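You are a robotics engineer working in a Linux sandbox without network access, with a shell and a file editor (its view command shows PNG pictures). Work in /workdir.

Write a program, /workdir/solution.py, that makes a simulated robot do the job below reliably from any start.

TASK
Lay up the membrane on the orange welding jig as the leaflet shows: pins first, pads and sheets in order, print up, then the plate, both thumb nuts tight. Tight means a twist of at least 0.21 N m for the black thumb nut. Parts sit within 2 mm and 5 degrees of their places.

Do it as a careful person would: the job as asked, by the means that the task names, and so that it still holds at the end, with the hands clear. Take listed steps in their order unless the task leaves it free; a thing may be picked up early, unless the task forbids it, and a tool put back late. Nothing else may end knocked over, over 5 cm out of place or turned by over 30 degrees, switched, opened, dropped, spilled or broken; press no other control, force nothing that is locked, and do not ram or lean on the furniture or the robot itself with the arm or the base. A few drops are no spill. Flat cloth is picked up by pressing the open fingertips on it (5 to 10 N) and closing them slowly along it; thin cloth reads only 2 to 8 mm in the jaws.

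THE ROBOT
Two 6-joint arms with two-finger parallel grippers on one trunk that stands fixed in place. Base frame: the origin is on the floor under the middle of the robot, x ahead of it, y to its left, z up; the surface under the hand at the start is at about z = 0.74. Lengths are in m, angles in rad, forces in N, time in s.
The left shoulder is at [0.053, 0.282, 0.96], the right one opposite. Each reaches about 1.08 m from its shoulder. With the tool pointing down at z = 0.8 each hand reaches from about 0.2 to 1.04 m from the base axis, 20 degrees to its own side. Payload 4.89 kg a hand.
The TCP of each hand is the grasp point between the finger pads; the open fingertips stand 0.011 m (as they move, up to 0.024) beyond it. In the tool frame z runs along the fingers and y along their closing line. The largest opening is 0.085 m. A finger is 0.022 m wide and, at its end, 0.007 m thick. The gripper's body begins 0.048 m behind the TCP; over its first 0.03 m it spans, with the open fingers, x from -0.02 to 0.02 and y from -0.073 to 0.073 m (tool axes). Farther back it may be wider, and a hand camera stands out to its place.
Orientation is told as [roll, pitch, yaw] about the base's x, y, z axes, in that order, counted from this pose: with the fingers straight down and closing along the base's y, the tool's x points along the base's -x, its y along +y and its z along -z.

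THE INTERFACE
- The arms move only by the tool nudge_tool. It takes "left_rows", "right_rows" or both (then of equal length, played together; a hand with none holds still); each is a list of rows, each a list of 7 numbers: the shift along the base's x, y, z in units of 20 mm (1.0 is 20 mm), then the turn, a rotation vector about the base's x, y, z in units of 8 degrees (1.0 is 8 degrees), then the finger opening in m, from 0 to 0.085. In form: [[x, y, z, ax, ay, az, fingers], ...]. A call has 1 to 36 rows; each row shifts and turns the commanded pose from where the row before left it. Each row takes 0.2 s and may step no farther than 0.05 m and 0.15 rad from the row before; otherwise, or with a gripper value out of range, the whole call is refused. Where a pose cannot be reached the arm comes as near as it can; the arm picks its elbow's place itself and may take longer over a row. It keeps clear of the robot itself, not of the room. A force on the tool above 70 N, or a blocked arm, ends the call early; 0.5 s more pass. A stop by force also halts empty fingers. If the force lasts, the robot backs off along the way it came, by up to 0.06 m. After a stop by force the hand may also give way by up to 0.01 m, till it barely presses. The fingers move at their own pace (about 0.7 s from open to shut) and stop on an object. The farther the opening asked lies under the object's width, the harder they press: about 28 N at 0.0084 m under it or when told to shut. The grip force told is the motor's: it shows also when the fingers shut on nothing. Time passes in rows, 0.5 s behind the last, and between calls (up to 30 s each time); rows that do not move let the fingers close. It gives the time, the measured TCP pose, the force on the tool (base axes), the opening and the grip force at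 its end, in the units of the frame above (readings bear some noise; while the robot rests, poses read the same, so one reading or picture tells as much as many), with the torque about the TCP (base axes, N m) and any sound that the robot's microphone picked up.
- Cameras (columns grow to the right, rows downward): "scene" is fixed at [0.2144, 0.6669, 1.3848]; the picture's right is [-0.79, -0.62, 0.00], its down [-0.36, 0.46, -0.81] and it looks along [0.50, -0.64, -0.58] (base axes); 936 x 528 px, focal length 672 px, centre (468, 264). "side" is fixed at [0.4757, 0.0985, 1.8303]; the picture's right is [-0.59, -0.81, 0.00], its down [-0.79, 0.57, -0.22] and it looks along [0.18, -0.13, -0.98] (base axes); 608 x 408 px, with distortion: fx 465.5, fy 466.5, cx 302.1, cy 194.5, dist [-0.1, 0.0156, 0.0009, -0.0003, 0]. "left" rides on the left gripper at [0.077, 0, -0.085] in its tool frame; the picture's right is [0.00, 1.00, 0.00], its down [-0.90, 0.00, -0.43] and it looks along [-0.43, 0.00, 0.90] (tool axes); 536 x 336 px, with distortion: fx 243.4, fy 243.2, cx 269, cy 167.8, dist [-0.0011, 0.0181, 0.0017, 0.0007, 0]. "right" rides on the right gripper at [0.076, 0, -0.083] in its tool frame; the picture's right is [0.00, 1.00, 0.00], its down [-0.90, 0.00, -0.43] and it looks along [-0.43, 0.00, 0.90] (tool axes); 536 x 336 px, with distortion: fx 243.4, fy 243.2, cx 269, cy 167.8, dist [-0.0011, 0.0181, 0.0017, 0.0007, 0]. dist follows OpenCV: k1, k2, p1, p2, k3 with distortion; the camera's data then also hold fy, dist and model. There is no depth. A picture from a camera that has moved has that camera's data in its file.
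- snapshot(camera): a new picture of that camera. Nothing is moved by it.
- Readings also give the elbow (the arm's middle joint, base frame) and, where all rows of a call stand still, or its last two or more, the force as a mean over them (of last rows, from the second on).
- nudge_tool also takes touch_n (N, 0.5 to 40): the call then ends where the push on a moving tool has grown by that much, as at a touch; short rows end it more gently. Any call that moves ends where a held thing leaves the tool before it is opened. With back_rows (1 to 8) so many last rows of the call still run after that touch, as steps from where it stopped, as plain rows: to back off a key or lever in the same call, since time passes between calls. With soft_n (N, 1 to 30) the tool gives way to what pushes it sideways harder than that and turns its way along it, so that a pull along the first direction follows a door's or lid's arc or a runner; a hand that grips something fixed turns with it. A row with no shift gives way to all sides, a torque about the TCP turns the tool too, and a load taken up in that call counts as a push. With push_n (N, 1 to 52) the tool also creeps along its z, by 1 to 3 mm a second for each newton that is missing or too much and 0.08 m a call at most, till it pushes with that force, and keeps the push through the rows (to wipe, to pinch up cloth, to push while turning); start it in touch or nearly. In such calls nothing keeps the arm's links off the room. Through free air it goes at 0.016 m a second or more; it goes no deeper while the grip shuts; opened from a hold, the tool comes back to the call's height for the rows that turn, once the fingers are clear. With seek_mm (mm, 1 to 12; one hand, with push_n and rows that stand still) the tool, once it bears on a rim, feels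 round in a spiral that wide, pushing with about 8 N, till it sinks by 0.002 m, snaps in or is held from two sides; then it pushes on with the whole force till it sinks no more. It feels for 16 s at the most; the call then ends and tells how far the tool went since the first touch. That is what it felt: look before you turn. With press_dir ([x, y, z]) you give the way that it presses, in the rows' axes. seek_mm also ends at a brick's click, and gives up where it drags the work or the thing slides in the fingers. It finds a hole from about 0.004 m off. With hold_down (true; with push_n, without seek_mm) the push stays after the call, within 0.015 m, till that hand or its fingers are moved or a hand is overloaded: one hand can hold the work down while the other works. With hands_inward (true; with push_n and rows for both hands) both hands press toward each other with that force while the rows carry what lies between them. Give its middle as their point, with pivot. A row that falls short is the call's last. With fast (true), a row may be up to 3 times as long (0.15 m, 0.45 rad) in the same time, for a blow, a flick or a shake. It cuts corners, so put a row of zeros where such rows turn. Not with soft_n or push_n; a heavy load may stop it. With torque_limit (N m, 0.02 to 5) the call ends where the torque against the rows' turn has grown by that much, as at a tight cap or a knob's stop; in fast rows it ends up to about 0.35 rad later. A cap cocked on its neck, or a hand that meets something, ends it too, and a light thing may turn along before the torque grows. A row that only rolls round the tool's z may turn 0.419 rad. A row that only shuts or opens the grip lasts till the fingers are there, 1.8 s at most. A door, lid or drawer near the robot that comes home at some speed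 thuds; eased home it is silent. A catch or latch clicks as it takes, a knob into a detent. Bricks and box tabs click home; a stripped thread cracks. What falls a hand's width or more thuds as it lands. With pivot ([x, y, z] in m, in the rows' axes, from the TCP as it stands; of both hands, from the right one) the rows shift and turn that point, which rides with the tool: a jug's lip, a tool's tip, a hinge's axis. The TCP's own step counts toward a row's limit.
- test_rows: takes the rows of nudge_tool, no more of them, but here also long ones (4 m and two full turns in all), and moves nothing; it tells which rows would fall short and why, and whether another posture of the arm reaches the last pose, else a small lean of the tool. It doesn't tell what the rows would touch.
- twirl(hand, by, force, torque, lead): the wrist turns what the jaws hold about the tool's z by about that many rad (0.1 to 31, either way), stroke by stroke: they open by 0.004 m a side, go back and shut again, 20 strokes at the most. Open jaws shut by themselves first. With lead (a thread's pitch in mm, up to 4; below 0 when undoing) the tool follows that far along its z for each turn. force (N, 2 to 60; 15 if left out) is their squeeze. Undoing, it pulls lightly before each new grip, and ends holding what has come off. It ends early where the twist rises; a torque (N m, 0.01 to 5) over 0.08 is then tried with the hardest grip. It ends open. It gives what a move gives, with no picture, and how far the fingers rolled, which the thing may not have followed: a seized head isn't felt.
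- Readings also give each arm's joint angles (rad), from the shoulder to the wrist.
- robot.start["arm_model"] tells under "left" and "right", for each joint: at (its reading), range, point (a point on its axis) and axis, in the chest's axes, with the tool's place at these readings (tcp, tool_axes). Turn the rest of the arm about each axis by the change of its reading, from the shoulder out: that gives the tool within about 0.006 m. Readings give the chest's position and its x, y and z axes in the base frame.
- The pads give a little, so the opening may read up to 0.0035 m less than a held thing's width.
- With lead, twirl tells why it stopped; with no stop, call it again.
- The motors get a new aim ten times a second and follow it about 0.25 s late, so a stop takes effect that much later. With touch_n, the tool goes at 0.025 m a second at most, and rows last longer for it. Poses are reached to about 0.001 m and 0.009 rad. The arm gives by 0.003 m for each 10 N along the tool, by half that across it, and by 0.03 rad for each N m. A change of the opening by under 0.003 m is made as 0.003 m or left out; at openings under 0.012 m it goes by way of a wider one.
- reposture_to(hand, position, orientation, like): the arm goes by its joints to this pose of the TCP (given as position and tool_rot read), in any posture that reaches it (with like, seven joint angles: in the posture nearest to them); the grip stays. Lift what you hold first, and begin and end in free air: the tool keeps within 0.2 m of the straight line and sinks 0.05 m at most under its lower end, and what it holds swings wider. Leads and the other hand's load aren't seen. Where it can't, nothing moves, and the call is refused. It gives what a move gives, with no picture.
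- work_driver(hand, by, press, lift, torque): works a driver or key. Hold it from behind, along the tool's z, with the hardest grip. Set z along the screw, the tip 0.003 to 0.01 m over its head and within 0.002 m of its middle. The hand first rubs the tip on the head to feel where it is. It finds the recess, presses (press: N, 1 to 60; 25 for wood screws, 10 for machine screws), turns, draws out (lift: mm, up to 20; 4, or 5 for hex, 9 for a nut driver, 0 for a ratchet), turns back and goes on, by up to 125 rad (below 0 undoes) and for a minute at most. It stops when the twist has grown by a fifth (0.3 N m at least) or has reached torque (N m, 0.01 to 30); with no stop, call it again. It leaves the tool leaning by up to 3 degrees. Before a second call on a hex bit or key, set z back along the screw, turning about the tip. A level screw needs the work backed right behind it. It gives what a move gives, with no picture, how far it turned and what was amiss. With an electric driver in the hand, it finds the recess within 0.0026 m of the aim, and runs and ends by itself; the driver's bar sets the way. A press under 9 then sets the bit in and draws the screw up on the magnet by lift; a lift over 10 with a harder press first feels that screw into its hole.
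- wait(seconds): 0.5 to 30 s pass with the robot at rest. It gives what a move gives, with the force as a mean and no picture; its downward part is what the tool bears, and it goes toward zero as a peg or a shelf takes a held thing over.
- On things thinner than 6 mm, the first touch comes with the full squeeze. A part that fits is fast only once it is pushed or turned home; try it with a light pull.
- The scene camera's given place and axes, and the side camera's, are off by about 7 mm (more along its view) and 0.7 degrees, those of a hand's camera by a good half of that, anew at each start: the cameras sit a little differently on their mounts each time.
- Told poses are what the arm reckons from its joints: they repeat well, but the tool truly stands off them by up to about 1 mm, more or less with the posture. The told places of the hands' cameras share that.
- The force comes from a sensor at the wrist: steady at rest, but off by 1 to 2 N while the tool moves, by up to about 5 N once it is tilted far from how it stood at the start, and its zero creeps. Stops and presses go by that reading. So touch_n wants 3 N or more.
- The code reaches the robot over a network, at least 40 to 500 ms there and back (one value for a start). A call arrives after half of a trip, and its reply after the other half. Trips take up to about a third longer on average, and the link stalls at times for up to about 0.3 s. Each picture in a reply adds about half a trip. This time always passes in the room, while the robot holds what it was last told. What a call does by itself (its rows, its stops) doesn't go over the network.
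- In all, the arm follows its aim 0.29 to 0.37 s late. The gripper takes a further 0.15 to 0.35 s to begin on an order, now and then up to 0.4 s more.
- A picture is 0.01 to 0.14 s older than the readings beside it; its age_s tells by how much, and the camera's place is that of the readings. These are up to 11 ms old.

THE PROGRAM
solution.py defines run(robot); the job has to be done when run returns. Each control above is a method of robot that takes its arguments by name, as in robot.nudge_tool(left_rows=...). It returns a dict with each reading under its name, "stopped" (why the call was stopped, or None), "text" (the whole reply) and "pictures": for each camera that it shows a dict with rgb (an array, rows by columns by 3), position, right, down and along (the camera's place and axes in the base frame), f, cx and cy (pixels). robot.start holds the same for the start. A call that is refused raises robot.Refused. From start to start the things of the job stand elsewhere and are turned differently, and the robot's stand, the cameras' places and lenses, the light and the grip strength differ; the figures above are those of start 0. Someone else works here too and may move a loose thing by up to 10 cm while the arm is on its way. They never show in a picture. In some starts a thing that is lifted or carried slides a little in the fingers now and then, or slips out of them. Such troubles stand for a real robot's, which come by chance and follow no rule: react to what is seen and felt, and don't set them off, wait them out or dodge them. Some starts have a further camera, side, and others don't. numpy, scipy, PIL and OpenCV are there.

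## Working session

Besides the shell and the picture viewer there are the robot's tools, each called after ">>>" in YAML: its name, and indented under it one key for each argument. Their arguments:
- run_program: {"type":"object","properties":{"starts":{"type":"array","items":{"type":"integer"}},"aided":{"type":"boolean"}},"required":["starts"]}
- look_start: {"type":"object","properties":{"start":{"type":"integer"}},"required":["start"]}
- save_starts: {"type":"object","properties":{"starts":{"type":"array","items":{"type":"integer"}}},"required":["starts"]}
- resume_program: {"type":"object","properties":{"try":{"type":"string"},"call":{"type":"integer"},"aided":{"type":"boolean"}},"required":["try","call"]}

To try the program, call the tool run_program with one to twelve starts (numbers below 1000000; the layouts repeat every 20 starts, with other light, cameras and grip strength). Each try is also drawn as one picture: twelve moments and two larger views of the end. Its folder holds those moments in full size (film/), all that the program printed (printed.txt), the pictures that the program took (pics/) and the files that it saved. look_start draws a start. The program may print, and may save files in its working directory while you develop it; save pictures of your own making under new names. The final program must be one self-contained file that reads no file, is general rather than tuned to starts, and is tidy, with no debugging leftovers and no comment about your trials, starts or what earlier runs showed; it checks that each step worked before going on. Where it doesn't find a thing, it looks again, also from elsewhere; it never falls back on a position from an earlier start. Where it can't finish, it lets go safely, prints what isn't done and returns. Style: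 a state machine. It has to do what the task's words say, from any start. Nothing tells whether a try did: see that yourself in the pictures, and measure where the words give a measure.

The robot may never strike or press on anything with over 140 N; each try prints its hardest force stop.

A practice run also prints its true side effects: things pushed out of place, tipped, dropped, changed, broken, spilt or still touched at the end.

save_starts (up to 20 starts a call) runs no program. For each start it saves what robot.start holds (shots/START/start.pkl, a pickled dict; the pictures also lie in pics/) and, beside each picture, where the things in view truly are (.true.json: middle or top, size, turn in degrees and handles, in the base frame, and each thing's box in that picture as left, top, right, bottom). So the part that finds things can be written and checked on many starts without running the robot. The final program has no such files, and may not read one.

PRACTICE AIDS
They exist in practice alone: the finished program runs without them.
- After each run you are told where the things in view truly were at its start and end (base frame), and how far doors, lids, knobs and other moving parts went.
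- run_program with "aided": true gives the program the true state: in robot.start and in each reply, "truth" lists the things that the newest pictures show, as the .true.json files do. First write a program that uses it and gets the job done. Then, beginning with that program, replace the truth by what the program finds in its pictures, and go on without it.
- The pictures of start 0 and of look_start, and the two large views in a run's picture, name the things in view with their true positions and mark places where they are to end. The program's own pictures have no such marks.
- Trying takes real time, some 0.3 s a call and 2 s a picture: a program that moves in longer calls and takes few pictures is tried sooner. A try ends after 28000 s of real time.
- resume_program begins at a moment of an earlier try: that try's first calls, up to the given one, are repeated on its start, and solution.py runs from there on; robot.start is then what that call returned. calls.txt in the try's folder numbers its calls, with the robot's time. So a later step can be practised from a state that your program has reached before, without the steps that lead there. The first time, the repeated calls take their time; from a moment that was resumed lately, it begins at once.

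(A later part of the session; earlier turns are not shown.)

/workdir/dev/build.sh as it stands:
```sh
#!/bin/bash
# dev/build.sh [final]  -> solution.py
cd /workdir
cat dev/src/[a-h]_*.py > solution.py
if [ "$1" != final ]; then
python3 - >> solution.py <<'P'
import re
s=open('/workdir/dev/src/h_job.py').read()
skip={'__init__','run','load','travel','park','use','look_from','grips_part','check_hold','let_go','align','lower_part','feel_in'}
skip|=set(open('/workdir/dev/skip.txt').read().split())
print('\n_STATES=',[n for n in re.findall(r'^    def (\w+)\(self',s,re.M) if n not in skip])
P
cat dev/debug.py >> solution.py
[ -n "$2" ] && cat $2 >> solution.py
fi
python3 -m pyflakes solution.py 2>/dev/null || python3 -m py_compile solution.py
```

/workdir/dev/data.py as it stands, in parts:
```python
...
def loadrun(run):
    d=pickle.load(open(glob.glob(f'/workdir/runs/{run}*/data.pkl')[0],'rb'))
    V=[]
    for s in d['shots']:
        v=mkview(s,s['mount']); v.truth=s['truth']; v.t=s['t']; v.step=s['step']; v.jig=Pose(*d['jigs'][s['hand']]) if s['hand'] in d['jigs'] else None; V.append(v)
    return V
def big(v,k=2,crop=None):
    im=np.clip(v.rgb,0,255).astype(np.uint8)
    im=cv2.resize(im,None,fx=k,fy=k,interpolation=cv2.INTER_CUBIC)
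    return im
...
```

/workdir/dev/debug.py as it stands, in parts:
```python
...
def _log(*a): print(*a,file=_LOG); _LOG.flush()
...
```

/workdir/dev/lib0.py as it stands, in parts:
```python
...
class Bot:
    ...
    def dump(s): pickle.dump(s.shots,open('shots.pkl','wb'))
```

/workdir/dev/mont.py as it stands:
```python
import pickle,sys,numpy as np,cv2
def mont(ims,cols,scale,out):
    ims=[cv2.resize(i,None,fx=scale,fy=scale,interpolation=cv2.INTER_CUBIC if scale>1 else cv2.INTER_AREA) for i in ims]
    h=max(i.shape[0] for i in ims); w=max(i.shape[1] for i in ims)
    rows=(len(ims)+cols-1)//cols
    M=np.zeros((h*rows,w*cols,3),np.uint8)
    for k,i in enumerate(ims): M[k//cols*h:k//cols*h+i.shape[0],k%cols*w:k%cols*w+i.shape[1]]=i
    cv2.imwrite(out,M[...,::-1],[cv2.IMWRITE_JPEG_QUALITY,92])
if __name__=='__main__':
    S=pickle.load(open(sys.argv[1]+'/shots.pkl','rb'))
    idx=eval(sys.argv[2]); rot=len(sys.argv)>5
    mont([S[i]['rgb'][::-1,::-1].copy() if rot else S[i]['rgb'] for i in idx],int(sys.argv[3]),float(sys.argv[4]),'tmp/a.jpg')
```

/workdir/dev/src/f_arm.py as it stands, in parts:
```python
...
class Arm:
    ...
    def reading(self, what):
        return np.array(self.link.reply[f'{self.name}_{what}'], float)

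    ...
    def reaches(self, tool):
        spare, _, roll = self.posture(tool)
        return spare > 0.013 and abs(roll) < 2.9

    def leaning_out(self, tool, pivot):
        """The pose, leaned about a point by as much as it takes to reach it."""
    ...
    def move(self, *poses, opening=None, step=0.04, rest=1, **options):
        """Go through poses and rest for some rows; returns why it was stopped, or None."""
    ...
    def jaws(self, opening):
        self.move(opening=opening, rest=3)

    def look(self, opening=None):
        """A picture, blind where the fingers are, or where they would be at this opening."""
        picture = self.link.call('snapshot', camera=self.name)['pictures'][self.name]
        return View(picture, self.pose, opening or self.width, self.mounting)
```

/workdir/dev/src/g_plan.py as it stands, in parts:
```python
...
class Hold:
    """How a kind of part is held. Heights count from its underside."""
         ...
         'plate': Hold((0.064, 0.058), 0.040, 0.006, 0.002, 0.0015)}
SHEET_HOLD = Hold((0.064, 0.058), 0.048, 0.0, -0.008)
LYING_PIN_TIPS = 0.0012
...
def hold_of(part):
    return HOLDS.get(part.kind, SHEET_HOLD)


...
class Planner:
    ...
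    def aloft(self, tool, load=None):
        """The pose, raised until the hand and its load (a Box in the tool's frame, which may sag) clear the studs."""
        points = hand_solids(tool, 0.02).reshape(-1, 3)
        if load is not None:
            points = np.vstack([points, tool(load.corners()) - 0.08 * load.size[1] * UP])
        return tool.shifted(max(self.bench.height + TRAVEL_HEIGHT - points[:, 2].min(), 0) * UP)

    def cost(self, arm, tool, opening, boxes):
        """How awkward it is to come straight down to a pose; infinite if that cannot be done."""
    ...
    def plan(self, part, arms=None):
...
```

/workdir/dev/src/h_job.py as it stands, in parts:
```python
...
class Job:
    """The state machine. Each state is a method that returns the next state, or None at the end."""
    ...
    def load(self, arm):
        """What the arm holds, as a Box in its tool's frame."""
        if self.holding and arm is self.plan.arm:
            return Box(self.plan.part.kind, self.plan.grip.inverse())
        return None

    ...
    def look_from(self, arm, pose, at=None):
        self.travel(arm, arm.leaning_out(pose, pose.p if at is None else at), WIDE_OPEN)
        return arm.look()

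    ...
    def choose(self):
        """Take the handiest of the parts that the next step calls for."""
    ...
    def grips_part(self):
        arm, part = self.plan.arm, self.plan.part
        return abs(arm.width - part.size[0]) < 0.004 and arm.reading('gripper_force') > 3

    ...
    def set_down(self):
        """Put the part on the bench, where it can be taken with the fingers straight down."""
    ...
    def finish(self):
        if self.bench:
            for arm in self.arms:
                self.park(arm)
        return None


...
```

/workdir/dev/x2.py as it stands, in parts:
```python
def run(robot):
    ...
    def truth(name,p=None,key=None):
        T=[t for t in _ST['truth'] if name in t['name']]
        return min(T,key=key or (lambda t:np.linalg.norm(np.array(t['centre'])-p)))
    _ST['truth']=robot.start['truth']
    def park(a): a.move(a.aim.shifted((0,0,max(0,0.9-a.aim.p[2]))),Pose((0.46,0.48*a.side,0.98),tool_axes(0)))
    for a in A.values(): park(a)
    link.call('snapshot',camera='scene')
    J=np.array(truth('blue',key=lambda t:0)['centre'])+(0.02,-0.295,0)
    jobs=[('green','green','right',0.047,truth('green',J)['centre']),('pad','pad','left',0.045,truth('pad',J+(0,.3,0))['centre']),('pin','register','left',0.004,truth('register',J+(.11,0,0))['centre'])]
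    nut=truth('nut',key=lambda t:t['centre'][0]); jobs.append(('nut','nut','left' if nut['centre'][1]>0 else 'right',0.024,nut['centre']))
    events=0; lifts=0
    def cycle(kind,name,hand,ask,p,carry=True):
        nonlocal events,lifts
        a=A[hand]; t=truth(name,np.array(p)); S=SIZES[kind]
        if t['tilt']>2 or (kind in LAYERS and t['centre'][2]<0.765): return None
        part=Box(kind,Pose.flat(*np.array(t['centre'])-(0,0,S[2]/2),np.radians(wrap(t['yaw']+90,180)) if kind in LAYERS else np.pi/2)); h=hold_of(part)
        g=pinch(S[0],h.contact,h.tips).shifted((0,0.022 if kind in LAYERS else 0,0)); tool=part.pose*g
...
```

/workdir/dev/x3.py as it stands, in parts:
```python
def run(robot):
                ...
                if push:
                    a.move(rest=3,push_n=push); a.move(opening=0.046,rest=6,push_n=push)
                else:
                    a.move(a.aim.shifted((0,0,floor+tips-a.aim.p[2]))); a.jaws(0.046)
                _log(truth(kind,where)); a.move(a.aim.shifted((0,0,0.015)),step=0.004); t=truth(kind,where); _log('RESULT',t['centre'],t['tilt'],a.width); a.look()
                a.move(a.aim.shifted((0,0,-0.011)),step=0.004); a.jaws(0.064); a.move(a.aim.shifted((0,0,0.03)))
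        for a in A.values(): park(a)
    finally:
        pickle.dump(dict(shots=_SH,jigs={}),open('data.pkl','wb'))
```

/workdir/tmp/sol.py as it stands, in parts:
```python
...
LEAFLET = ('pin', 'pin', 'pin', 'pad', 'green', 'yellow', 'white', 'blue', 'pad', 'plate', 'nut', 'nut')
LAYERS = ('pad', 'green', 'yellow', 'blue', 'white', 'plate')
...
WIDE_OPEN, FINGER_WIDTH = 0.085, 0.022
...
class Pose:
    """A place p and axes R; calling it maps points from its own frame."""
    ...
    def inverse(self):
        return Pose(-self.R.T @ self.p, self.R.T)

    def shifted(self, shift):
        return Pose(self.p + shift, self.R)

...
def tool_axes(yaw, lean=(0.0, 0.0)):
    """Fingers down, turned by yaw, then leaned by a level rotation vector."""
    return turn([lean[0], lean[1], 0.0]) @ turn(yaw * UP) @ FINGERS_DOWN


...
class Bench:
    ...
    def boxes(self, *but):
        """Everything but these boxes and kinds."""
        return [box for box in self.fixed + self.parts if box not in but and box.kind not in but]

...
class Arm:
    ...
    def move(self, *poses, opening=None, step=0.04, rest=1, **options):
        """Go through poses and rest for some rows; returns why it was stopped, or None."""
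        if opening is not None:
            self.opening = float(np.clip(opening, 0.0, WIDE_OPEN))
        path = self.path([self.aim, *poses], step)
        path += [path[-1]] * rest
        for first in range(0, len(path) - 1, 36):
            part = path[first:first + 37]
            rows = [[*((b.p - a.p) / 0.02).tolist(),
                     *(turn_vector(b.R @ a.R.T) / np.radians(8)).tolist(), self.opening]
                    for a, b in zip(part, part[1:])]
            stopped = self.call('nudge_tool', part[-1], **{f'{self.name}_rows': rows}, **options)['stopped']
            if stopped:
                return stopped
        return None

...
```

```bash
cd /workdir; sed 's/nudge_tool //; s/, /,/g; s/the commanded pose is now the measured one//' runs/015_start72/log.txt | cut -c1-150 | sed -n '82,116p;142,190p'
cat > tmp/v14.py <<'E'
from data import *
V=loadrun('015_start72')
ims=[big(V[i],1) for i in (0,1,6,7,8,13)]
cv2.imwrite('/workdir/tmp/a.png',np.vstack([np.hstack(ims[:2]),np.hstack(ims[2:4]),np.hstack(ims[4:])])[...,::-1])
E
tmp/py tmp/v14.py
```

```text
try 0 0.058 3 {'name': 'green circuit sheet','centre': [0.482,-0.103,0.74],'size': [0.25,0.05,0.001],'yaw': -90.0,'tilt': 0,'foot_top_z': [0.74,0.741]
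   425 r n=2 {} p=[0.482,-0.0926,0.7761] rot=[0.0,0.0,-1.571] F=[0.1,-0.3,0.7] T=[0.04,0.01,0.04] w=0.0581 0.1 
   428 r n=8 {'touch_n': 3.0} p=[0.4822,-0.0921,0.7591] rot=[0.0,0.0,-1.571] F=[0.6,-0.2,1.6] T=[0.03,0.07,0.01] w=0.0581 0.0 stopped in row 8 (right 
   429 r n=3 {'push_n': 3} p=[0.4823,-0.0921,0.7591] rot=[0.0,0.0,-1.571] F=[0.7,-0.1,2.9] T=[-0.04,0.15,0.01] w=0.0581 0.7 
   432 r n=6 {'push_n': 3} p=[0.4823,-0.0915,0.7626] rot=[-0.002,0.0,-1.571] F=[0.5,-0.1,-0.3] T=[0.0,0.05,0.0] w=0.0458 0.0 stopped in row 6 (right h
{'name': 'green circuit sheet','centre': [0.482,-0.102,0.74],'size': [0.25,0.05,0.001],'yaw': -90.0,'tilt': 0,'foot_top_z': [0.74,0.741]}
   434 r n=5 {} p=[0.4823,-0.0916,0.7778] rot=[-0.002,0.0,-1.571] F=[0.2,0.0,-0.5] T=[0.0,0.02,0.0] w=0.0458 0.0 
RESULT [0.482,-0.102,0.74] 0 0.0458
   look #12
   436 r n=4 {} p=[0.4823,-0.0917,0.7668] rot=[-0.002,0.0,-1.571] F=[0.1,-0.5,0.4] T=[0.06,0.0,0.03] w=0.0458 0.1 
   438 r n=3 {} p=[0.4823,-0.0917,0.7669] rot=[-0.002,0.0,-1.571] F=[0.4,0.0,0.7] T=[0.0,0.04,0.03] w=0.064 0.1 
   439 r n=2 {} p=[0.4821,-0.0917,0.797] rot=[-0.002,0.0,-1.571] F=[0.3,-0.2,-0.3] T=[0.03,0.04,0.01] w=0.064 0.1 
try 0 0.058 8 {'name': 'green circuit sheet','centre': [0.482,-0.102,0.74],'size': [0.25,0.05,0.001],'yaw': -90.0,'tilt': 0,'foot_top_z': [0.74,0.741]
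   441 r n=2 {} p=[0.4821,-0.0908,0.7761] rot=[-0.002,0.0,-1.571] F=[0.2,-0.5,0.0] T=[0.06,0.0,0.03] w=0.0577 0.0 
   444 r n=8 {'touch_n': 3.0} p=[0.4819,-0.0906,0.7592] rot=[-0.002,0.0,-1.571] F=[-0.4,0.1,1.0] T=[0.0,-0.06,0.03] w=0.0581 0.0 stopped in row 8 (rig
   445 r n=3 {'push_n': 8} p=[0.4822,-0.0906,0.7591] rot=[-0.002,0.0,-1.571] F=[-1.2,-1.1,8.0] T=[-0.01,0.03,0.02] w=0.0584 1.3 
   448 r n=6 {'push_n': 8} p=[0.483,-0.0902,0.7625] rot=[0.003,0.002,-1.573] F=[1.7,1.0,7.6] T=[0.04,0.11,0.01] w=0.0441 2.1 
{'name': 'green circuit sheet','centre': [0.484,-0.102,0.74],'size': [0.25,0.05,0.001],'yaw': -90.0,'tilt': 0,'foot_top_z': [0.74,0.741]}
   449 r n=5 {} p=[0.482,-0.0901,0.7668] rot=[0.002,0.0,-1.573] F=[1.0,0.1,-0.2] T=[-0.01,0.14,0.01] w=0.0465 0.1 stopped in row 3 (right hand): the h
RESULT [0.484,-0.102,0.74] 0 0.0465
   look #13
   452 r n=4 {} p=[0.4822,-0.0901,0.7623] rot=[0.007,-0.001,-1.572] F=[-1.2,-2.8,18.0] T=[-0.04,0.13,0.0] w=0.0448 6.8 
   455 r n=3 {} p=[0.4821,-0.09,0.7628] rot=[0.005,0.0,-1.573] F=[0.3,-0.3,0.1] T=[0.04,0.04,0.01] w=0.0644 0.0 
   456 r n=2 {} p=[0.4821,-0.0901,0.7856] rot=[0.005,0.0,-1.573] F=[0.3,-0.1,-0.3] T=[0.02,0.02,0.0] w=0.0644 0.0 
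try 0 0.064 15 {'name': 'green circuit sheet','centre': [0.484,-0.102,0.74],'size': [0.25,0.05,0.001],'yaw': -90.0,'tilt': 0,'foot_top_z': [0.74,0.741
   457 r n=2 {} p=[0.4839,-0.0918,0.7762] rot=[-0.004,0.002,-1.572] F=[0.2,0.2,0.6] T=[-0.03,0.0,0.02] w=0.0644 0.0 
   458 r n=2 {} p=[0.4841,-0.0904,0.7762] rot=[-0.004,0.002,-1.572] F=[0.9,-0.3,0.8] T=[0.02,0.11,0.01] w=0.0644 0.0 
   461 r n=8 {'touch_n': 3.0} p=[0.4841,-0.0906,0.7578] rot=[-0.004,0.002,-1.572] F=[0.2,-0.5,1.3] T=[0.08,0.04,0.03] w=0.0644 0.0 
   463 r n=3 {'push_n': 15} p=[0.4847,-0.0909,0.7573] rot=[0.0,-0.002,-1.573] F=[-0.7,-2.0,16.0] T=[-0.03,0.19,0.03] w=0.0651 4.9 
   467 r n=6 {'push_n': 15} p=[0.4842,-0.0904,0.762] rot=[0.005,0.003,-1.572] F=[0.0,0.0,17.3] T=[-0.01,0.09,0.02] w=0.0444 3.6 
{'name': 'green circuit sheet','centre': [0.485,-0.102,0.74],'size': [0.25,0.05,0.001],'yaw': -90.0,'tilt': 0,'foot_top_z': [0.74,0.741]}
   468 r n=5 {} p=[0.4841,-0.0908,0.7643] rot=[-0.004,0.006,-1.573] F=[0.0,0.1,0.0] T=[-0.02,-0.02,0.01] w=0.0448 0.1 stopped in row 3 (right hand): t
RESULT [0.484,-0.103,0.74] 0 0.0448
   look #14
   471 r n=4 {} p=[0.4843,-0.0908,0.762] rot=[-0.002,0.001,-1.572] F=[-4.2,-2.3,21.7] T=[-0.17,0.22,-0.01] w=0.0451 7.5 
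try 0.0007 0.058 0 {'name': 'silicone pad','centre': [0.48,0.178,0.741],'size': [0.25,0.05,0.003],'yaw': -90.0,'tilt': 0,'foot_top_z': [0.74,0.743]}
   516 l n=2 {} p=[0.4797,0.1895,0.7755] rot=[-0.002,0.0,-1.573] F=[0.1,-0.2,0.4] T=[0.05,0.03,0.04] w=0.0581 0.0 
   517 l n=2 {} p=[0.4799,0.1895,0.7757] rot=[0.0,0.0,-1.573] F=[-0.1,-0.7,0.2] T=[0.13,-0.01,0.04] w=0.0581 0.1 
   519 l n=8 {'touch_n': 3.0} p=[0.4797,0.1888,0.7591] rot=[0.0,0.0,-1.573] F=[0.2,-0.5,0.8] T=[0.08,0.0,0.04] w=0.0581 0.1 stopped in row 8 (left han
   521 l n=2 {} p=[0.4796,0.1891,0.7619] rot=[-0.002,0.0,-1.573] F=[0.1,-0.2,-0.1] T=[0.05,0.02,0.03] w=0.0581 0.1 
   523 l n=3 {} p=[0.4798,0.1889,0.7642] rot=[0.0,0.0,-1.573] F=[-0.3,-0.7,6.0] T=[0.18,0.11,0.03] w=0.0458 0.6 
{'name': 'silicone pad','centre': [0.48,0.178,0.741],'size': [0.25,0.05,0.003],'yaw': -90.0,'tilt': 0,'foot_top_z': [0.74,0.743]}
   525 l n=5 {} p=[0.4798,0.1889,0.777] rot=[0.0,0.0,-1.573] F=[-0.2,-0.4,-0.6] T=[0.09,-0.04,0.02] w=0.0458 0.0 
RESULT [0.48,0.178,0.741] 0 0.0458
   look #17
   527 l n=4 {} p=[0.4796,0.1889,0.7661] rot=[0.0,0.0,-1.573] F=[0.1,-0.2,0.5] T=[0.06,0.02,0.04] w=0.0458 0.2 
   529 l n=3 {} p=[0.4796,0.1889,0.7662] rot=[0.0,0.0,-1.573] F=[0.0,-0.1,0.1] T=[0.04,0.0,0.04] w=0.064 0.0 
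   530 l n=2 {} p=[0.4802,0.1887,0.7958] rot=[0.0,0.0,-1.573] F=[-0.1,-0.7,-0.4] T=[0.12,-0.02,0.03] w=0.064 0.0 
try 0.0002 0.056 0 {'name': 'silicone pad','centre': [0.48,0.178,0.741],'size': [0.25,0.05,0.003],'yaw': -90.0,'tilt': 0,'foot_top_z': [0.74,0.743]}
   532 l n=2 {} p=[0.4799,0.1888,0.7754] rot=[0.0,0.0,-1.573] F=[-0.1,-0.1,0.0] T=[0.04,-0.01,0.03] w=0.056 0.2 
   533 l n=2 {} p=[0.4799,0.1889,0.7754] rot=[0.0,0.0,-1.573] F=[-0.3,0.1,-0.3] T=[0.01,-0.04,0.04] w=0.056 0.1 
   535 l n=2 {} p=[0.4799,0.1888,0.7767] rot=[0.0,0.0,-1.573] F=[0.1,-0.3,0.1] T=[0.07,0.02,0.05] w=0.056 0.1 
   537 l n=8 {'touch_n': 3.0} p=[0.4799,0.1886,0.7598] rot=[0.0,0.0,-1.573] F=[-0.1,-0.4,0.2] T=[0.08,-0.04,0.04] w=0.056 0.2 stopped in row 8 (left h
   538 l n=2 {} p=[0.4797,0.189,0.7614] rot=[-0.002,0.0,-1.573] F=[-0.2,-0.4,-0.4] T=[0.08,-0.02,0.04] w=0.056 0.1 
   540 l n=3 {} p=[0.4797,0.189,0.7615] rot=[0.0,0.0,-1.574] F=[-0.5,-0.6,-0.1] T=[0.18,-0.03,0.07] w=0.05 16.5 
{'name': 'silicone pad','centre': [0.48,0.178,0.742],'size': [0.25,0.05,0.003],'yaw': -90.0,'tilt': 0,'foot_top_z': [0.74,0.743]}
   542 l n=5 {} p=[0.4797,0.1887,0.7766] rot=[0.0,0.0,-1.573] F=[-0.4,-0.2,-0.9] T=[0.06,-0.04,0.02] w=0.05 16.2 
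RESULT [0.48,0.178,0.757] 0 0.05
   look #18
   544 l n=4 {} p=[0.4796,0.1888,0.7652] rot=[-0.001,0.0,-1.573] F=[-0.1,-0.4,-0.1] T=[0.08,-0.02,0.04] w=0.05 16.3 
   546 l n=3 {} p=[0.4797,0.1888,0.7653] rot=[0.0,0.0,-1.573] F=[0.0,-0.5,0.4] T=[0.1,0.01,0.05] w=0.0644 0.0 
   548 l n=2 {} p=[0.4799,0.189,0.7952] rot=[0.0,0.0,-1.573] F=[0.0,-0.3,-0.5] T=[0.07,0.0,0.01] w=0.0644 0.1 
try 0 0.058 3 {'name': 'silicone pad','centre': [0.48,0.178,0.741],'size': [0.25,0.05,0.003],'yaw': -90.0,'tilt': 0,'foot_top_z': [0.74,0.743]}
   549 l n=2 {} p=[0.4795,0.1887,0.7759] rot=[-0.001,0.0,-1.573] F=[0.1,-0.1,-0.1] T=[0.05,0.03,0.04] w=0.0584 0.1 
   552 l n=8 {'touch_n': 3.0} p=[0.48,0.1888,0.7593] rot=[0.0,0.0,-1.573] F=[0.3,-0.5,0.2] T=[0.08,0.01,0.04] w=0.0584 0.5 stopped in row 8 (left hand
   553 l n=3 {'push_n': 3} p=[0.48,0.1888,0.7593] rot=[0.0,0.0,-1.573] F=[-0.8,-0.3,2.8] T=[0.1,-0.04,0.03] w=0.0584 0.0 
   556 l n=6 {'push_n': 3} p=[0.4795,0.1885,0.7612] rot=[0.0,0.0,-1.573] F=[-0.3,-0.4,3.4] T=[0.1,-0.02,0.03] w=0.05 19.1 
{'name': 'silicone pad','centre': [0.48,0.178,0.742],'size': [0.25,0.05,0.003],'yaw': -90.0,'tilt': 0,'foot_top_z': [0.74,0.743]}
   558 l n=5 {} p=[0.4799,0.1886,0.7752] rot=[0.0,0.0,-1.573] F=[0.0,-0.2,-0.7] T=[0.04,0.01,0.02] w=0.05 18.6 
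RESULT [0.48,0.178,0.756] 0 0.05
   look #19
   560 l n=4 {} p=[0.4794,0.1887,0.7639] rot=[0.0,0.0,-1.573] F=[-0.2,-0.2,-0.1] T=[0.05,-0.02,0.04] w=0.05 18.7 
   562 l n=3 {} p=[0.4794,0.1887,0.764] rot=[0.0,0.0,-1.573] F=[-0.1,-0.1,0.3] T=[0.05,-0.01,0.03] w=0.064 0.1 
   564 l n=2 {} p=[0.4798,0.1887,0.7944] rot=[0.0,0.0,-1.573] F=[0.3,-0.4,-0.5] T=[0.07,0.04,0.01] w=0.0644 0.0 
try 0 0.058 8 {'name': 'silicone pad','centre': [0.48,0.178,0.741],'size': [0.25,0.05,0.003],'yaw': -90.0,'tilt': 0,'foot_top_z': [0.74,0.743]}
   565 l n=2 {} p=[0.4799,0.1897,0.7756] rot=[-0.001,0.0,-1.573] F=[-0.1,-0.4,0.1] T=[0.08,0.01,0.04] w=0.0581 0.2 
   566 l n=2 {} p=[0.4798,0.1887,0.7761] rot=[0.0,0.0,-1.573] F=[-0.3,-0.5,0.3] T=[0.08,-0.03,0.03] w=0.0581 0.1 
   569 l n=8 {'touch_n': 3.0} p=[0.4801,0.1886,0.7592] rot=[0.0,0.0,-1.573] F=[0.1,-0.4,-0.1] T=[0.06,0.01,0.03] w=0.0584 0.1 stopped in row 8 (left h
   570 l n=3 {'push_n': 8} p=[0.4804,0.1886,0.7591] rot=[-0.001,0.0,-1.573] F=[-1.3,0.5,10.3] T=[0.08,0.15,0.04] w=0.0588 2.8 
   573 l n=6 {'push_n': 8} p=[0.4806,0.1886,0.761] rot=[0.0,0.0,-1.574] F=[0.3,-0.6,7.9] T=[0.07,0.07,0.03] w=0.05 20.8 
{'name': 'silicone pad','centre': [0.481,0.178,0.742],'size': [0.25,0.05,0.003],'yaw': -90.0,'tilt': 0,'foot_top_z': [0.74,0.743]}
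   575 l n=5 {} p=[0.4799,0.1886,0.7726] rot=[0.0,0.0,-1.574] F=[0.2,-0.4,-0.9] T=[0.08,0.03,0.01] w=0.05 20.5 
RESULT [0.48,0.178,0.753] 0 0.05
   look #20
```

View /workdir/tmp/a.png

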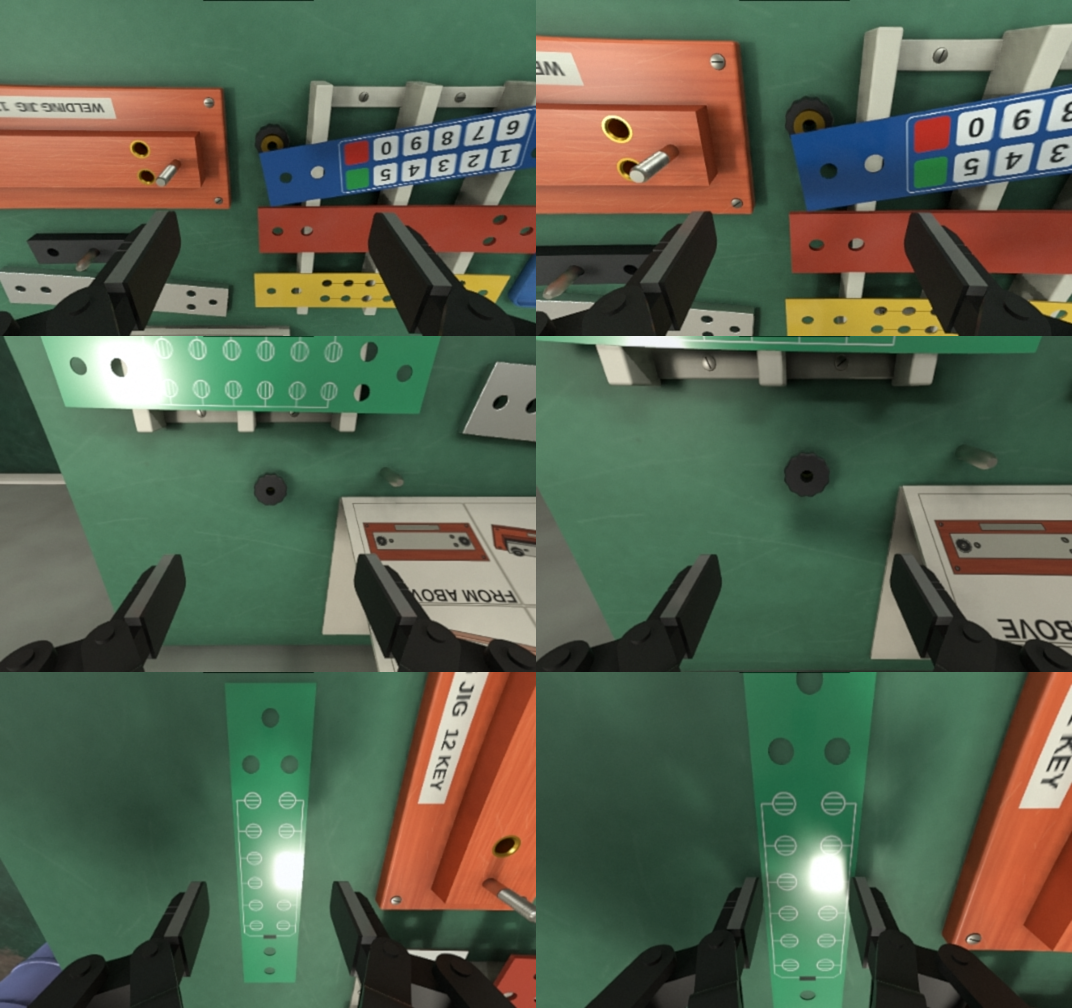

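```bash
cd /workdir
python3 - <<'E'
import re
p='/workdir/dev/src/g_plan.py'; s=open(p).read()
s=s.replace("SHEET_HOLD = Hold((0.064, 0.058), 0.048, 0.0, -0.008)","SHEET_HOLD = Hold((0.064, 0.058), 0.046, 0.0, -0.008)")
s=s.replace("""        return spare > 0.013""","""        return spare > 0.013""")
open(p,'w').write(s)
p='/workdir/dev/src/f_arm.py'; s=open(p).read()
s=s.replace("return spare > 0.013 and abs(roll) < 2.9","return spare > 0.013 and abs(roll) < 2.9 and tool.p[1] * self.side > -0.22")
open(p,'w').write(s)
p='/workdir/dev/src/h_job.py'; s=open(p).read()
s=s.replace("return abs(arm.width - part.size[0]) < 0.004 and arm.reading('gripper_force') > 3","return abs(arm.width - part.size[0]) < 0.002")
open(p,'w').write(s)
E
cat > dev/x4.py <<'E'

def run(robot):
    global _VERBOSE; _VERBOSE=False
    job=Job(robot); link=job.link; rng=np.random.default_rng(int(abs(robot.start['pictures']['scene']['rgb'].astype(int).sum()))%100000)
    try:
        s=job.find_jig
        while s.__name__!='choose': s=s()
        J=job.bench.jig
        def T(kind,p):
            L=[t for t in _ST['truth'] if kind in t['name'] and (kind=='pin')==('register' in t['name'])]
            return min(L,key=lambda t:np.linalg.norm(p-t['centre']))
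        for n,kind in enumerate(('pin','pin','pin','nut','nut','green','yellow','pad')):
            try:
                job.step=LEAFLET.index(kind); job.tries=0; job.holding=False
                s=job.choose()
                if s.__name__!='inspect': continue
                s=s()
                if s.__name__!='pick': continue
                s=s(); plan=job.plan; a=plan.arm
                if not plan.final: job.set_down(); _log('set down',T(kind,plan.goal.p)); job.step=LEAFLET.index(kind); job.choose()()(); plan=job.plan; a=plan.arm
                goal=job.planner.aloft(plan.goal*plan.grip,job.load(a)); here=a.aim
                way=[here,goal]
                if kind in LAYERS:
                    sg=np.sign(plan.start.p[1]-J.p[1]); way=[here,here.shifted((0,-sg*0.125,0)),goal.shifted((0,sg*0.10,0)),goal]
                path=a.path(way,0.025); k=rng.integers(len(path)//(3 if kind in LAYERS else 8),len(path)+(0 if kind in LAYERS else 3))
                a.move(*path[1:k+1],rest=0,step=0.03) if k>0 else None
                hold=a.opening; at=(a.pose*plan.grip.inverse()).p
                a.move(*path[k+1:k+2],opening=hold_of(plan.part).openings[0],rest=2); job.holding=False
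                job.bench.parts.remove(plan.part)
                job.step=100+n; _ST['state']='search_'+kind
                for x,y in ((-.09,.05),(0,.05),(.09,.05),(.09,-.05),(0,-.05),(-.09,-.05)):
                    p=Pose((min(at[0]+x,J.p[0]+.17),at[1]+y,J.p[2]+0.115),tool_axes(0)); job.look_from(a,p)
                t=T(kind,at); _log('DROP',kind,'k',k,'of',len(path),'at',(at-J.p).round(3),'->',(t['centre']-J.p).round(3),'yaw',t['yaw'],'tilt',t['tilt'])
                c=np.array(t['centre']); _ST['state']='close_'+kind
                if c[2]>0.7 and kind not in LAYERS:
                    for dx,dy,yaw in ((.03,.03,0),(-.02,-.03,0),(0,0,np.pi/2*a.side)):
                        p=job.planner.aloft(Pose((c[0]+dx,c[1]+dy,J.p[2]+0.085),tool_axes(yaw)))
                        if job.planner.cost(a,a.leaning_out(p,c),WIDE_OPEN,job.bench.boxes())<np.inf: job.look_from(a,p,c)
            except Trouble as e:
                _log('!!',kind,e)
                if job.holding: job.plan.arm.jaws(0.064); job.holding=False
        job.finish()
    finally:
        pickle.dump(dict(shots=_SH,jigs={a.name:(a.jig.p,a.jig.R) for a in job.arms if a.jig}),open('data.pkl','wb'))
E
dev/build.sh dev dev/x4.py
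```

```text
(no output)
```

>>> run_program:
  starts: [81,87,91,92,93,94,97,88]
  aided: true

```text
start 81: the program ran to its end; ended at 375 s after 281 calls; force stops 0; side effects: none; picture: runs/016_start81/film.png
truly, at the start (base frame, m): silicone pad middle [0.632, 0.314, 0.769], turned -89.0 degrees; green circuit sheet middle [0.714, -0.278, 0.768], turned -91.0 degrees; yellow spacer sheet middle [0.714, 0.31, 0.768], turned -89.0 degrees; white circuit sheet middle [0.55, -0.276, 0.768], turned -91.0 degrees; blue face sheet middle [0.55, 0.312, 0.768], turned -89.0 degrees; silicone pad middle [0.632, -0.28, 0.769], turned -91.0 degrees; pressure plate middle [0.76, 0.015, 0.744], turned -92.0 degrees; register pin middle [0.68, 0.059, 0.758], turned -90.0 degrees; register pin middle [0.702, 0.025, 0.754], turned 26.0 degrees; register pin middle [0.488, -0.024, 0.754], turned -21.0 degrees; black thumb nut middle [0.805, 0.235, 0.749], turned 113.0 degrees; black thumb nut middle [0.399, -0.318, 0.749], turned -126.0 degrees; keycap middle [0.567, 0.52, 0.751], turned -85.0 degrees; keycap middle [0.614, 0.522, 0.751], turned -91.0 degrees; keycap middle [0.665, 0.523, 0.751], turned -88.0 degrees; keycap middle [0.713, 0.521, 0.751], turned -88.0 degrees
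truly, at the end (base frame, m): 
The yellow is not where it seemed to be

start 87: the program ran to its end; ended at 399 s after 300 calls; force stops 0; side effects: none; picture: runs/016_start87/film.png
truly, at the start (base frame, m): silicone pad middle [0.732, 0.314, 0.769], turned -89.0 degrees; green circuit sheet middle [0.814, -0.278, 0.768], turned -91.0 degrees; yellow spacer sheet middle [0.814, 0.31, 0.768], turned -89.0 degrees; white circuit sheet middle [0.65, -0.276, 0.768], turned -91.0 degrees; blue face sheet middle [0.65, 0.312, 0.768], turned -89.0 degrees; silicone pad middle [0.732, -0.28, 0.769], turned -91.0 degrees; pressure plate middle [0.86, 0.017, 0.744], turned -91.0 degrees; register pin middle [0.797, 0.129, 0.754], turned 156.0 degrees; register pin middle [0.78, 0.017, 0.758], turned -90.0 degrees; register pin middle [0.766, -0.085, 0.754], turned 175.0 degrees; black thumb nut middle [0.485, 0.358, 0.749], turned -142.0 degrees; black thumb nut middle [0.804, -0.067, 0.749], turned 179.0 degrees; keycap middle [0.667, 0.52, 0.751], turned -85.0 degrees; keycap middle [0.714, 0.522, 0.751], turned -91.0 degrees; keycap middle [0.765, 0.523, 0.751], turned -88.0 degrees; keycap middle [0.813, 0.521, 0.751], turned -88.0 degrees
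truly, at the end (base frame, m):

start 91: the program ran to its end; ended at 374 s after 296 calls; force stops 0; side effects: none; picture: runs/016_start91/film.png
truly, at the start (base frame, m): silicone pad middle [0.682, 0.264, 0.769], turned -89.0 degrees; green circuit sheet middle [0.764, -0.328, 0.768], turned -91.0 degrees; yellow spacer sheet middle [0.764, 0.26, 0.768], turned -89.0 degrees; white circuit sheet middle [0.6, -0.326, 0.768], turned -91.0 degrees; blue face sheet middle [0.6, 0.262, 0.768], turned -89.0 degrees; silicone pad middle [0.682, -0.33, 0.769], turned -91.0 degrees; pressure plate middle [0.819, -0.046, 0.744], turned -89.0 degrees; register pin middle [0.707, -0.005, 0.754], turned 176.0 degrees; register pin middle [0.73, -0.033, 0.758], turned -90.0 degrees; register pin middle [0.728, -0.171, 0.754], turned 133.0 degrees; black thumb nut middle [0.745, 0.064, 0.749], turned 159.0 degrees; black thumb nut middle [0.86, -0.262, 0.749], turned -48.0 degrees; keycap middle [0.664, 0.472, 0.751], turned -91.0 degrees; keycap middle [0.617, 0.47, 0.751], turned -85.0 degrees; keycap middle [0.715, 0.473, 0.751], turned -88.0 degrees; keycap middle [0.763, 0.471, 0.751], turned -88.0 degrees
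truly, at the end (base frame, m): silicone pad middle [0.643, 0.091, 0.769], turned -66.0 degrees; green circuit sheet middle [0.735, -0.19, 0.763], turned -92.0 degrees; yellow spacer sheet middle [0.679, -0.115, 0.758], turned -74.0 degrees; white circuit sheet middle [0.6, -0.326, 0.768], turned -91.0 degrees; blue face sheet middle [0.6, 0.262, 0.768], turned -89.0 degrees; silicone pad middle [0.682, -0.33, 0.769], turned -91.0 degrees; pressure plate middle [0.819, -0.046, 0.744], turned -89.0 degrees; register pin middle [0.608, 0.049, 0.77], turned -157.0 degrees; register pin middle [0.62, 0.04, 0.782], turned -43.0 degrees; register pin middle [0.755, -0.184, 0.745], turned -137.0 degrees; black thumb nut middle [0.683, 0.115, 0.756], turned 144.0 degrees; black thumb nut middle [0.737, -0.005, 0.76], turned -104.0 degrees; keycap middle [0.617, 0.47, 0.751], turned -85.0 degrees; keycap middle [0.615, 0.524, 0.751], turned -91.0 degrees; keycap middle [0.664, 0.472, 0.751], turned -91.0 degrees; keycap middle [0.615, 0.574, 0.751], turned -93.0 degrees

start 92: the program ran to its end; ended at 492 s after 299 calls; force stops 0; side effects: none; picture: runs/016_start92/film.png
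truly, at the start (base frame, m): silicone pad middle [0.682, 0.314, 0.769], turned -89.0 degrees; green circuit sheet middle [0.764, -0.278, 0.768], turned -91.0 degrees; yellow spacer sheet middle [0.764, 0.31, 0.768], turned -89.0 degrees; white circuit sheet middle [0.6, -0.276, 0.768], turned -91.0 degrees; blue face sheet middle [0.6, 0.312, 0.768], turned -89.0 degrees; silicone pad middle [0.682, -0.28, 0.769], turned -91.0 degrees; pressure plate middle [0.8, 0.025, 0.744], turned -97.0 degrees; register pin middle [0.431, 0.272, 0.754], turned -3.0 degrees; register pin middle [0.73, 0.017, 0.758], turned -90.0 degrees; register pin middle [0.844, -0.155, 0.754], turned 142.0 degrees; black thumb nut middle [0.488, 0.147, 0.749], turned 98.0 degrees; black thumb nut middle [0.856, -0.26, 0.749], turned -121.0 degrees; keycap middle [0.715, 0.523, 0.751], turned -88.0 degrees; keycap middle [0.664, 0.522, 0.751], turned -91.0 degrees; keycap middle [0.763, 0.521, 0.751], turned -88.0 degrees; keycap middle [0.617, 0.52, 0.751], turned -85.0 degrees
truly, at the end (base frame, m): silicone pad middle [0.682, 0.314, 0.769], turned -89.0 degrees; green circuit sheet middle [0.69, 0.011, 0.748], turned -90.0 degrees; yellow spacer sheet middle [0.69, 0.125, 0.765], turned -69.0 degrees; white circuit sheet middle [0.6, -0.276, 0.768], turned -91.0 degrees; blue face sheet middle [0.6, 0.312, 0.768], turned -89.0 degrees; silicone pad middle [0.693, -0.108, 0.764], turned -100.0 degrees; pressure plate middle [0.8, 0.025, 0.744], turned -97.0 degrees; register pin middle [0.627, 0.109, 0.773], turned -2.0 degrees; register pin middle [0.519, 0.097, 0.745], turned -78.0 degrees; register pin middle [0.754, -0.042, 0.745], turned 6.0 degrees; black thumb nut middle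 [0.62, -0.091, 0.802], turned 77.0 degrees; black thumb nut middle [0.622, -0.091, 0.819], turned -144.0 degrees; keycap middle [0.617, 0.52, 0.751], turned -85.0 degrees; keycap middle [0.615, 0.574, 0.751], turned -91.0 degrees; keycap middle [0.664, 0.522, 0.751], turned -91.0 degrees; keycap middle [0.615, 0.624, 0.751], turned -93.0 degrees

start 93: the program ran to its end; ended at 442 s after 305 calls; force stops 0; side effects: none; picture: runs/016_start93/film.png
truly, at the start (base frame, m): silicone pad middle [0.732, 0.414, 0.769], turned -89.0 degrees; green circuit sheet middle [0.814, -0.178, 0.768], turned -91.0 degrees; yellow spacer sheet middle [0.814, 0.41, 0.768], turned -89.0 degrees; white circuit sheet middle [0.65, -0.176, 0.768], turned -91.0 degrees; blue face sheet middle [0.65, 0.412, 0.768], turned -89.0 degrees; silicone pad middle [0.732, -0.18, 0.769], turned -91.0 degrees; pressure plate middle [0.85, 0.093, 0.744], turned -89.0 degrees; register pin middle [0.499, 0.307, 0.754], turned 111.0 degrees; register pin middle [0.78, 0.117, 0.758], turned -90.0 degrees; register pin middle [0.511, -0.07, 0.754], turned -85.0 degrees; black thumb nut middle [0.566, 0.258, 0.749], turned -86.0 degrees; black thumb nut middle [0.539, -0.184, 0.749], turned 34.0 degrees
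truly, at the end (base frame, m): silicone pad middle [0.732, 0.414, 0.769], turned -89.0 degrees; green circuit sheet middle [0.739, 0.199, 0.752], turned -90.0 degrees; yellow spacer sheet middle [0.67, 0.117, 0.776], turned -91.0 degrees; white circuit sheet middle [0.65, -0.176, 0.768], turned -91.0 degrees; blue face sheet middle [0.65, 0.412, 0.768], turned -89.0 degrees; silicone pad middle [0.689, -0.007, 0.781], turned -94.0 degrees; pressure plate middle [0.85, 0.093, 0.744], turned -89.0 degrees; register pin middle [0.866, 0.264, 0.745], turned -159.0 degrees; register pin middle [0.749, 0.209, 0.745], turned -21.0 degrees; register pin middle [0.665, 0.041, 0.773], turned 14.0 degrees; black thumb nut middle [0.588, 0.21, 0.749], turned -88.0 degrees; black thumb nut middle [0.571, -0.132, 0.749], turned 32.0 degrees; keycap middle [0.667, 0.621, 0.751], turned -85.0 degrees; keycap middle [0.665, 0.674, 0.751], turned -91.0 degrees; keycap middle [0.714, 0.622, 0.751], turned -91.0 degrees; keycap middle [0.665, 0.724, 0.751], turned -93.0 degrees

start 94: the program ran to its end; ended at 394 s after 308 calls; force stops 0; side effects: none; picture: runs/016_start94/film.png
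truly, at the start (base frame, m): silicone pad middle [0.732, 0.264, 0.769], turned -89.0 degrees; green circuit sheet middle [0.814, -0.328, 0.768], turned -91.0 degrees; yellow spacer sheet middle [0.814, 0.26, 0.768], turned -89.0 degrees; white circuit sheet middle [0.65, -0.326, 0.768], turned -91.0 degrees; blue face sheet middle [0.65, 0.262, 0.768], turned -89.0 degrees; silicone pad middle [0.732, -0.33, 0.769], turned -91.0 degrees; pressure plate middle [0.856, -0.101, 0.744], turned -89.0 degrees; register pin middle [0.855, 0.053, 0.754], turned 121.0 degrees; register pin middle [0.78, -0.033, 0.758], turned -90.0 degrees; register pin middle [0.789, -0.153, 0.754], turned 159.0 degrees; black thumb nut middle [0.931, 0.215, 0.749], turned 44.0 degrees; black thumb nut middle [0.909, -0.324, 0.749], turned -80.0 degrees; keycap middle [0.667, 0.47, 0.751], turned -85.0 degrees; keycap middle [0.714, 0.472, 0.751], turned -91.0 degrees; keycap middle [0.765, 0.473, 0.751], turned -88.0 degrees; keycap middle [0.813, 0.471, 0.751], turned -88.0 degrees
truly, at the end (base frame, m): silicone pad middle [0.697, 0.093, 0.775], turned -83.0 degrees; green circuit sheet middle [0.728, -0.088, 0.767], turned -101.0 degrees; yellow spacer sheet middle [0.628, 0.019, 0.768], turned -14.0 degrees; white circuit sheet middle [0.65, -0.325, 0.768], turned -91.0 degrees; blue face sheet middle [0.65, 0.262, 0.768], turned -89.0 degrees; silicone pad middle [0.732, -0.33, 0.769], turned -91.0 degrees; pressure plate middle [0.856, -0.101, 0.744], turned -89.0 degrees; register pin middle [0.799, 0.094, 0.745], turned 5.0 degrees; register pin middle [0.734, -0.028, 0.745], turned -160.0 degrees; register pin middle [0.658, 0.049, 0.77], turned 172.0 degrees; black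 thumb nut middle [0.701, -0.091, 0.767], turned 90.0 degrees; black thumb nut middle [0.747, -0.048, 0.752], turned 108.0 degrees; keycap middle [0.667, 0.47, 0.751], turned -85.0 degrees; keycap middle [0.665, 0.524, 0.751], turned -91.0 degrees; keycap middle [0.665, 0.574, 0.751], turned -93.0 degrees; keycap middle [0.714, 0.472, 0.751], turned -91.0 degrees

start 97: the program ran to its end; ended at 483 s after 297 calls; force stops 0; side effects: none; picture: runs/016_start97/film.png
truly, at the start (base frame, m): silicone pad middle [0.682, 0.264, 0.769], turned -89.0 degrees; green circuit sheet middle [0.764, -0.328, 0.768], turned -91.0 degrees; yellow spacer sheet middle [0.764, 0.26, 0.768], turned -89.0 degrees; white circuit sheet middle [0.6, -0.326, 0.768], turned -91.0 degrees; blue face sheet middle [0.6, 0.262, 0.768], turned -89.0 degrees; silicone pad middle [0.682, -0.33, 0.769], turned -91.0 degrees; pressure plate middle [0.804, -0.035, 0.744], turned -93.0 degrees; register pin middle [0.73, 0.009, 0.758], turned -90.0 degrees; register pin middle [0.73, -0.033, 0.758], turned -90.0 degrees; register pin middle [0.73, -0.075, 0.758], turned -90.0 degrees; black thumb nut middle [0.715, 0.055, 0.749], turned -72.0 degrees; black thumb nut middle [0.495, -0.226, 0.749], turned 2.0 degrees; keycap middle [0.617, 0.47, 0.751], turned -85.0 degrees
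truly, at the end (base frame, m):

start 88: the program ran to its end; ended at 436 s after 312 calls; force stops 0; side effects: none; picture: runs/016_start88/film.png
truly, at the start (base frame, m): silicone pad middle [0.682, 0.264, 0.769], turned -89.0 degrees; green circuit sheet middle [0.764, -0.328, 0.768], turned -91.0 degrees; yellow spacer sheet middle [0.764, 0.26, 0.768], turned -89.0 degrees; white circuit sheet middle [0.6, -0.326, 0.768], turned -91.0 degrees; blue face sheet middle [0.6, 0.262, 0.768], turned -89.0 degrees; silicone pad middle [0.682, -0.33, 0.769], turned -91.0 degrees; pressure plate middle [0.79, -0.014, 0.744], turned -87.0 degrees; register pin middle [0.693, 0.052, 0.745], turned 93.0 degrees; register pin middle [0.73, -0.033, 0.758], turned -90.0 degrees; register pin middle [0.73, -0.075, 0.758], turned -90.0 degrees; black thumb nut middle [0.723, 0.097, 0.749], turned -99.0 degrees; black thumb nut middle [0.486, -0.292, 0.749], turned -158.0 degrees; keycap middle [0.617, 0.47, 0.751], turned -85.0 degrees; keycap middle [0.664, 0.472, 0.751], turned -91.0 degrees; keycap middle [0.715, 0.473, 0.751], turned -88.0 degrees; keycap middle [0.615, 0.524, 0.751], turned -91.0 degrees
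truly, at the end (base frame, m): silicone pad middle [0.681, 0.125, 0.764], turned -75.0 degrees; green circuit sheet middle [0.697, -0.163, 0.766], turned -94.0 degrees; yellow spacer sheet middle [0.651, -0.046, 0.765], turned -92.0 degrees; white circuit sheet middle [0.6, -0.326, 0.768], turned -91.0 degrees; blue face sheet middle [0.6, 0.262, 0.768], turned -89.0 degrees; silicone pad middle [0.682, -0.33, 0.769], turned -91.0 degrees; pressure plate middle [0.79, -0.014, 0.744], turned -87.0 degrees; register pin middle [0.491, 0.048, 0.745], turned 0.0 degrees; register pin middle [0.743, -0.055, 0.756], turned -152.0 degrees; register pin middle [0.627, 0.05, 0.778], turned -83.0 degrees; black thumb nut middle [0.61, 0.075, 0.819], turned -161.0 degrees; black thumb nut middle [0.62, 0.075, 0.802], turned -131.0 degrees; keycap middle [0.617, 0.47, 0.751], turned -85.0 degrees; keycap middle [0.615, 0.524, 0.751], turned -91.0 degrees; keycap middle [0.664, 0.472, 0.751], turned -91.0 degrees; keycap middle [0.615, 0.574, 0.751], turned -93.0 degrees
```

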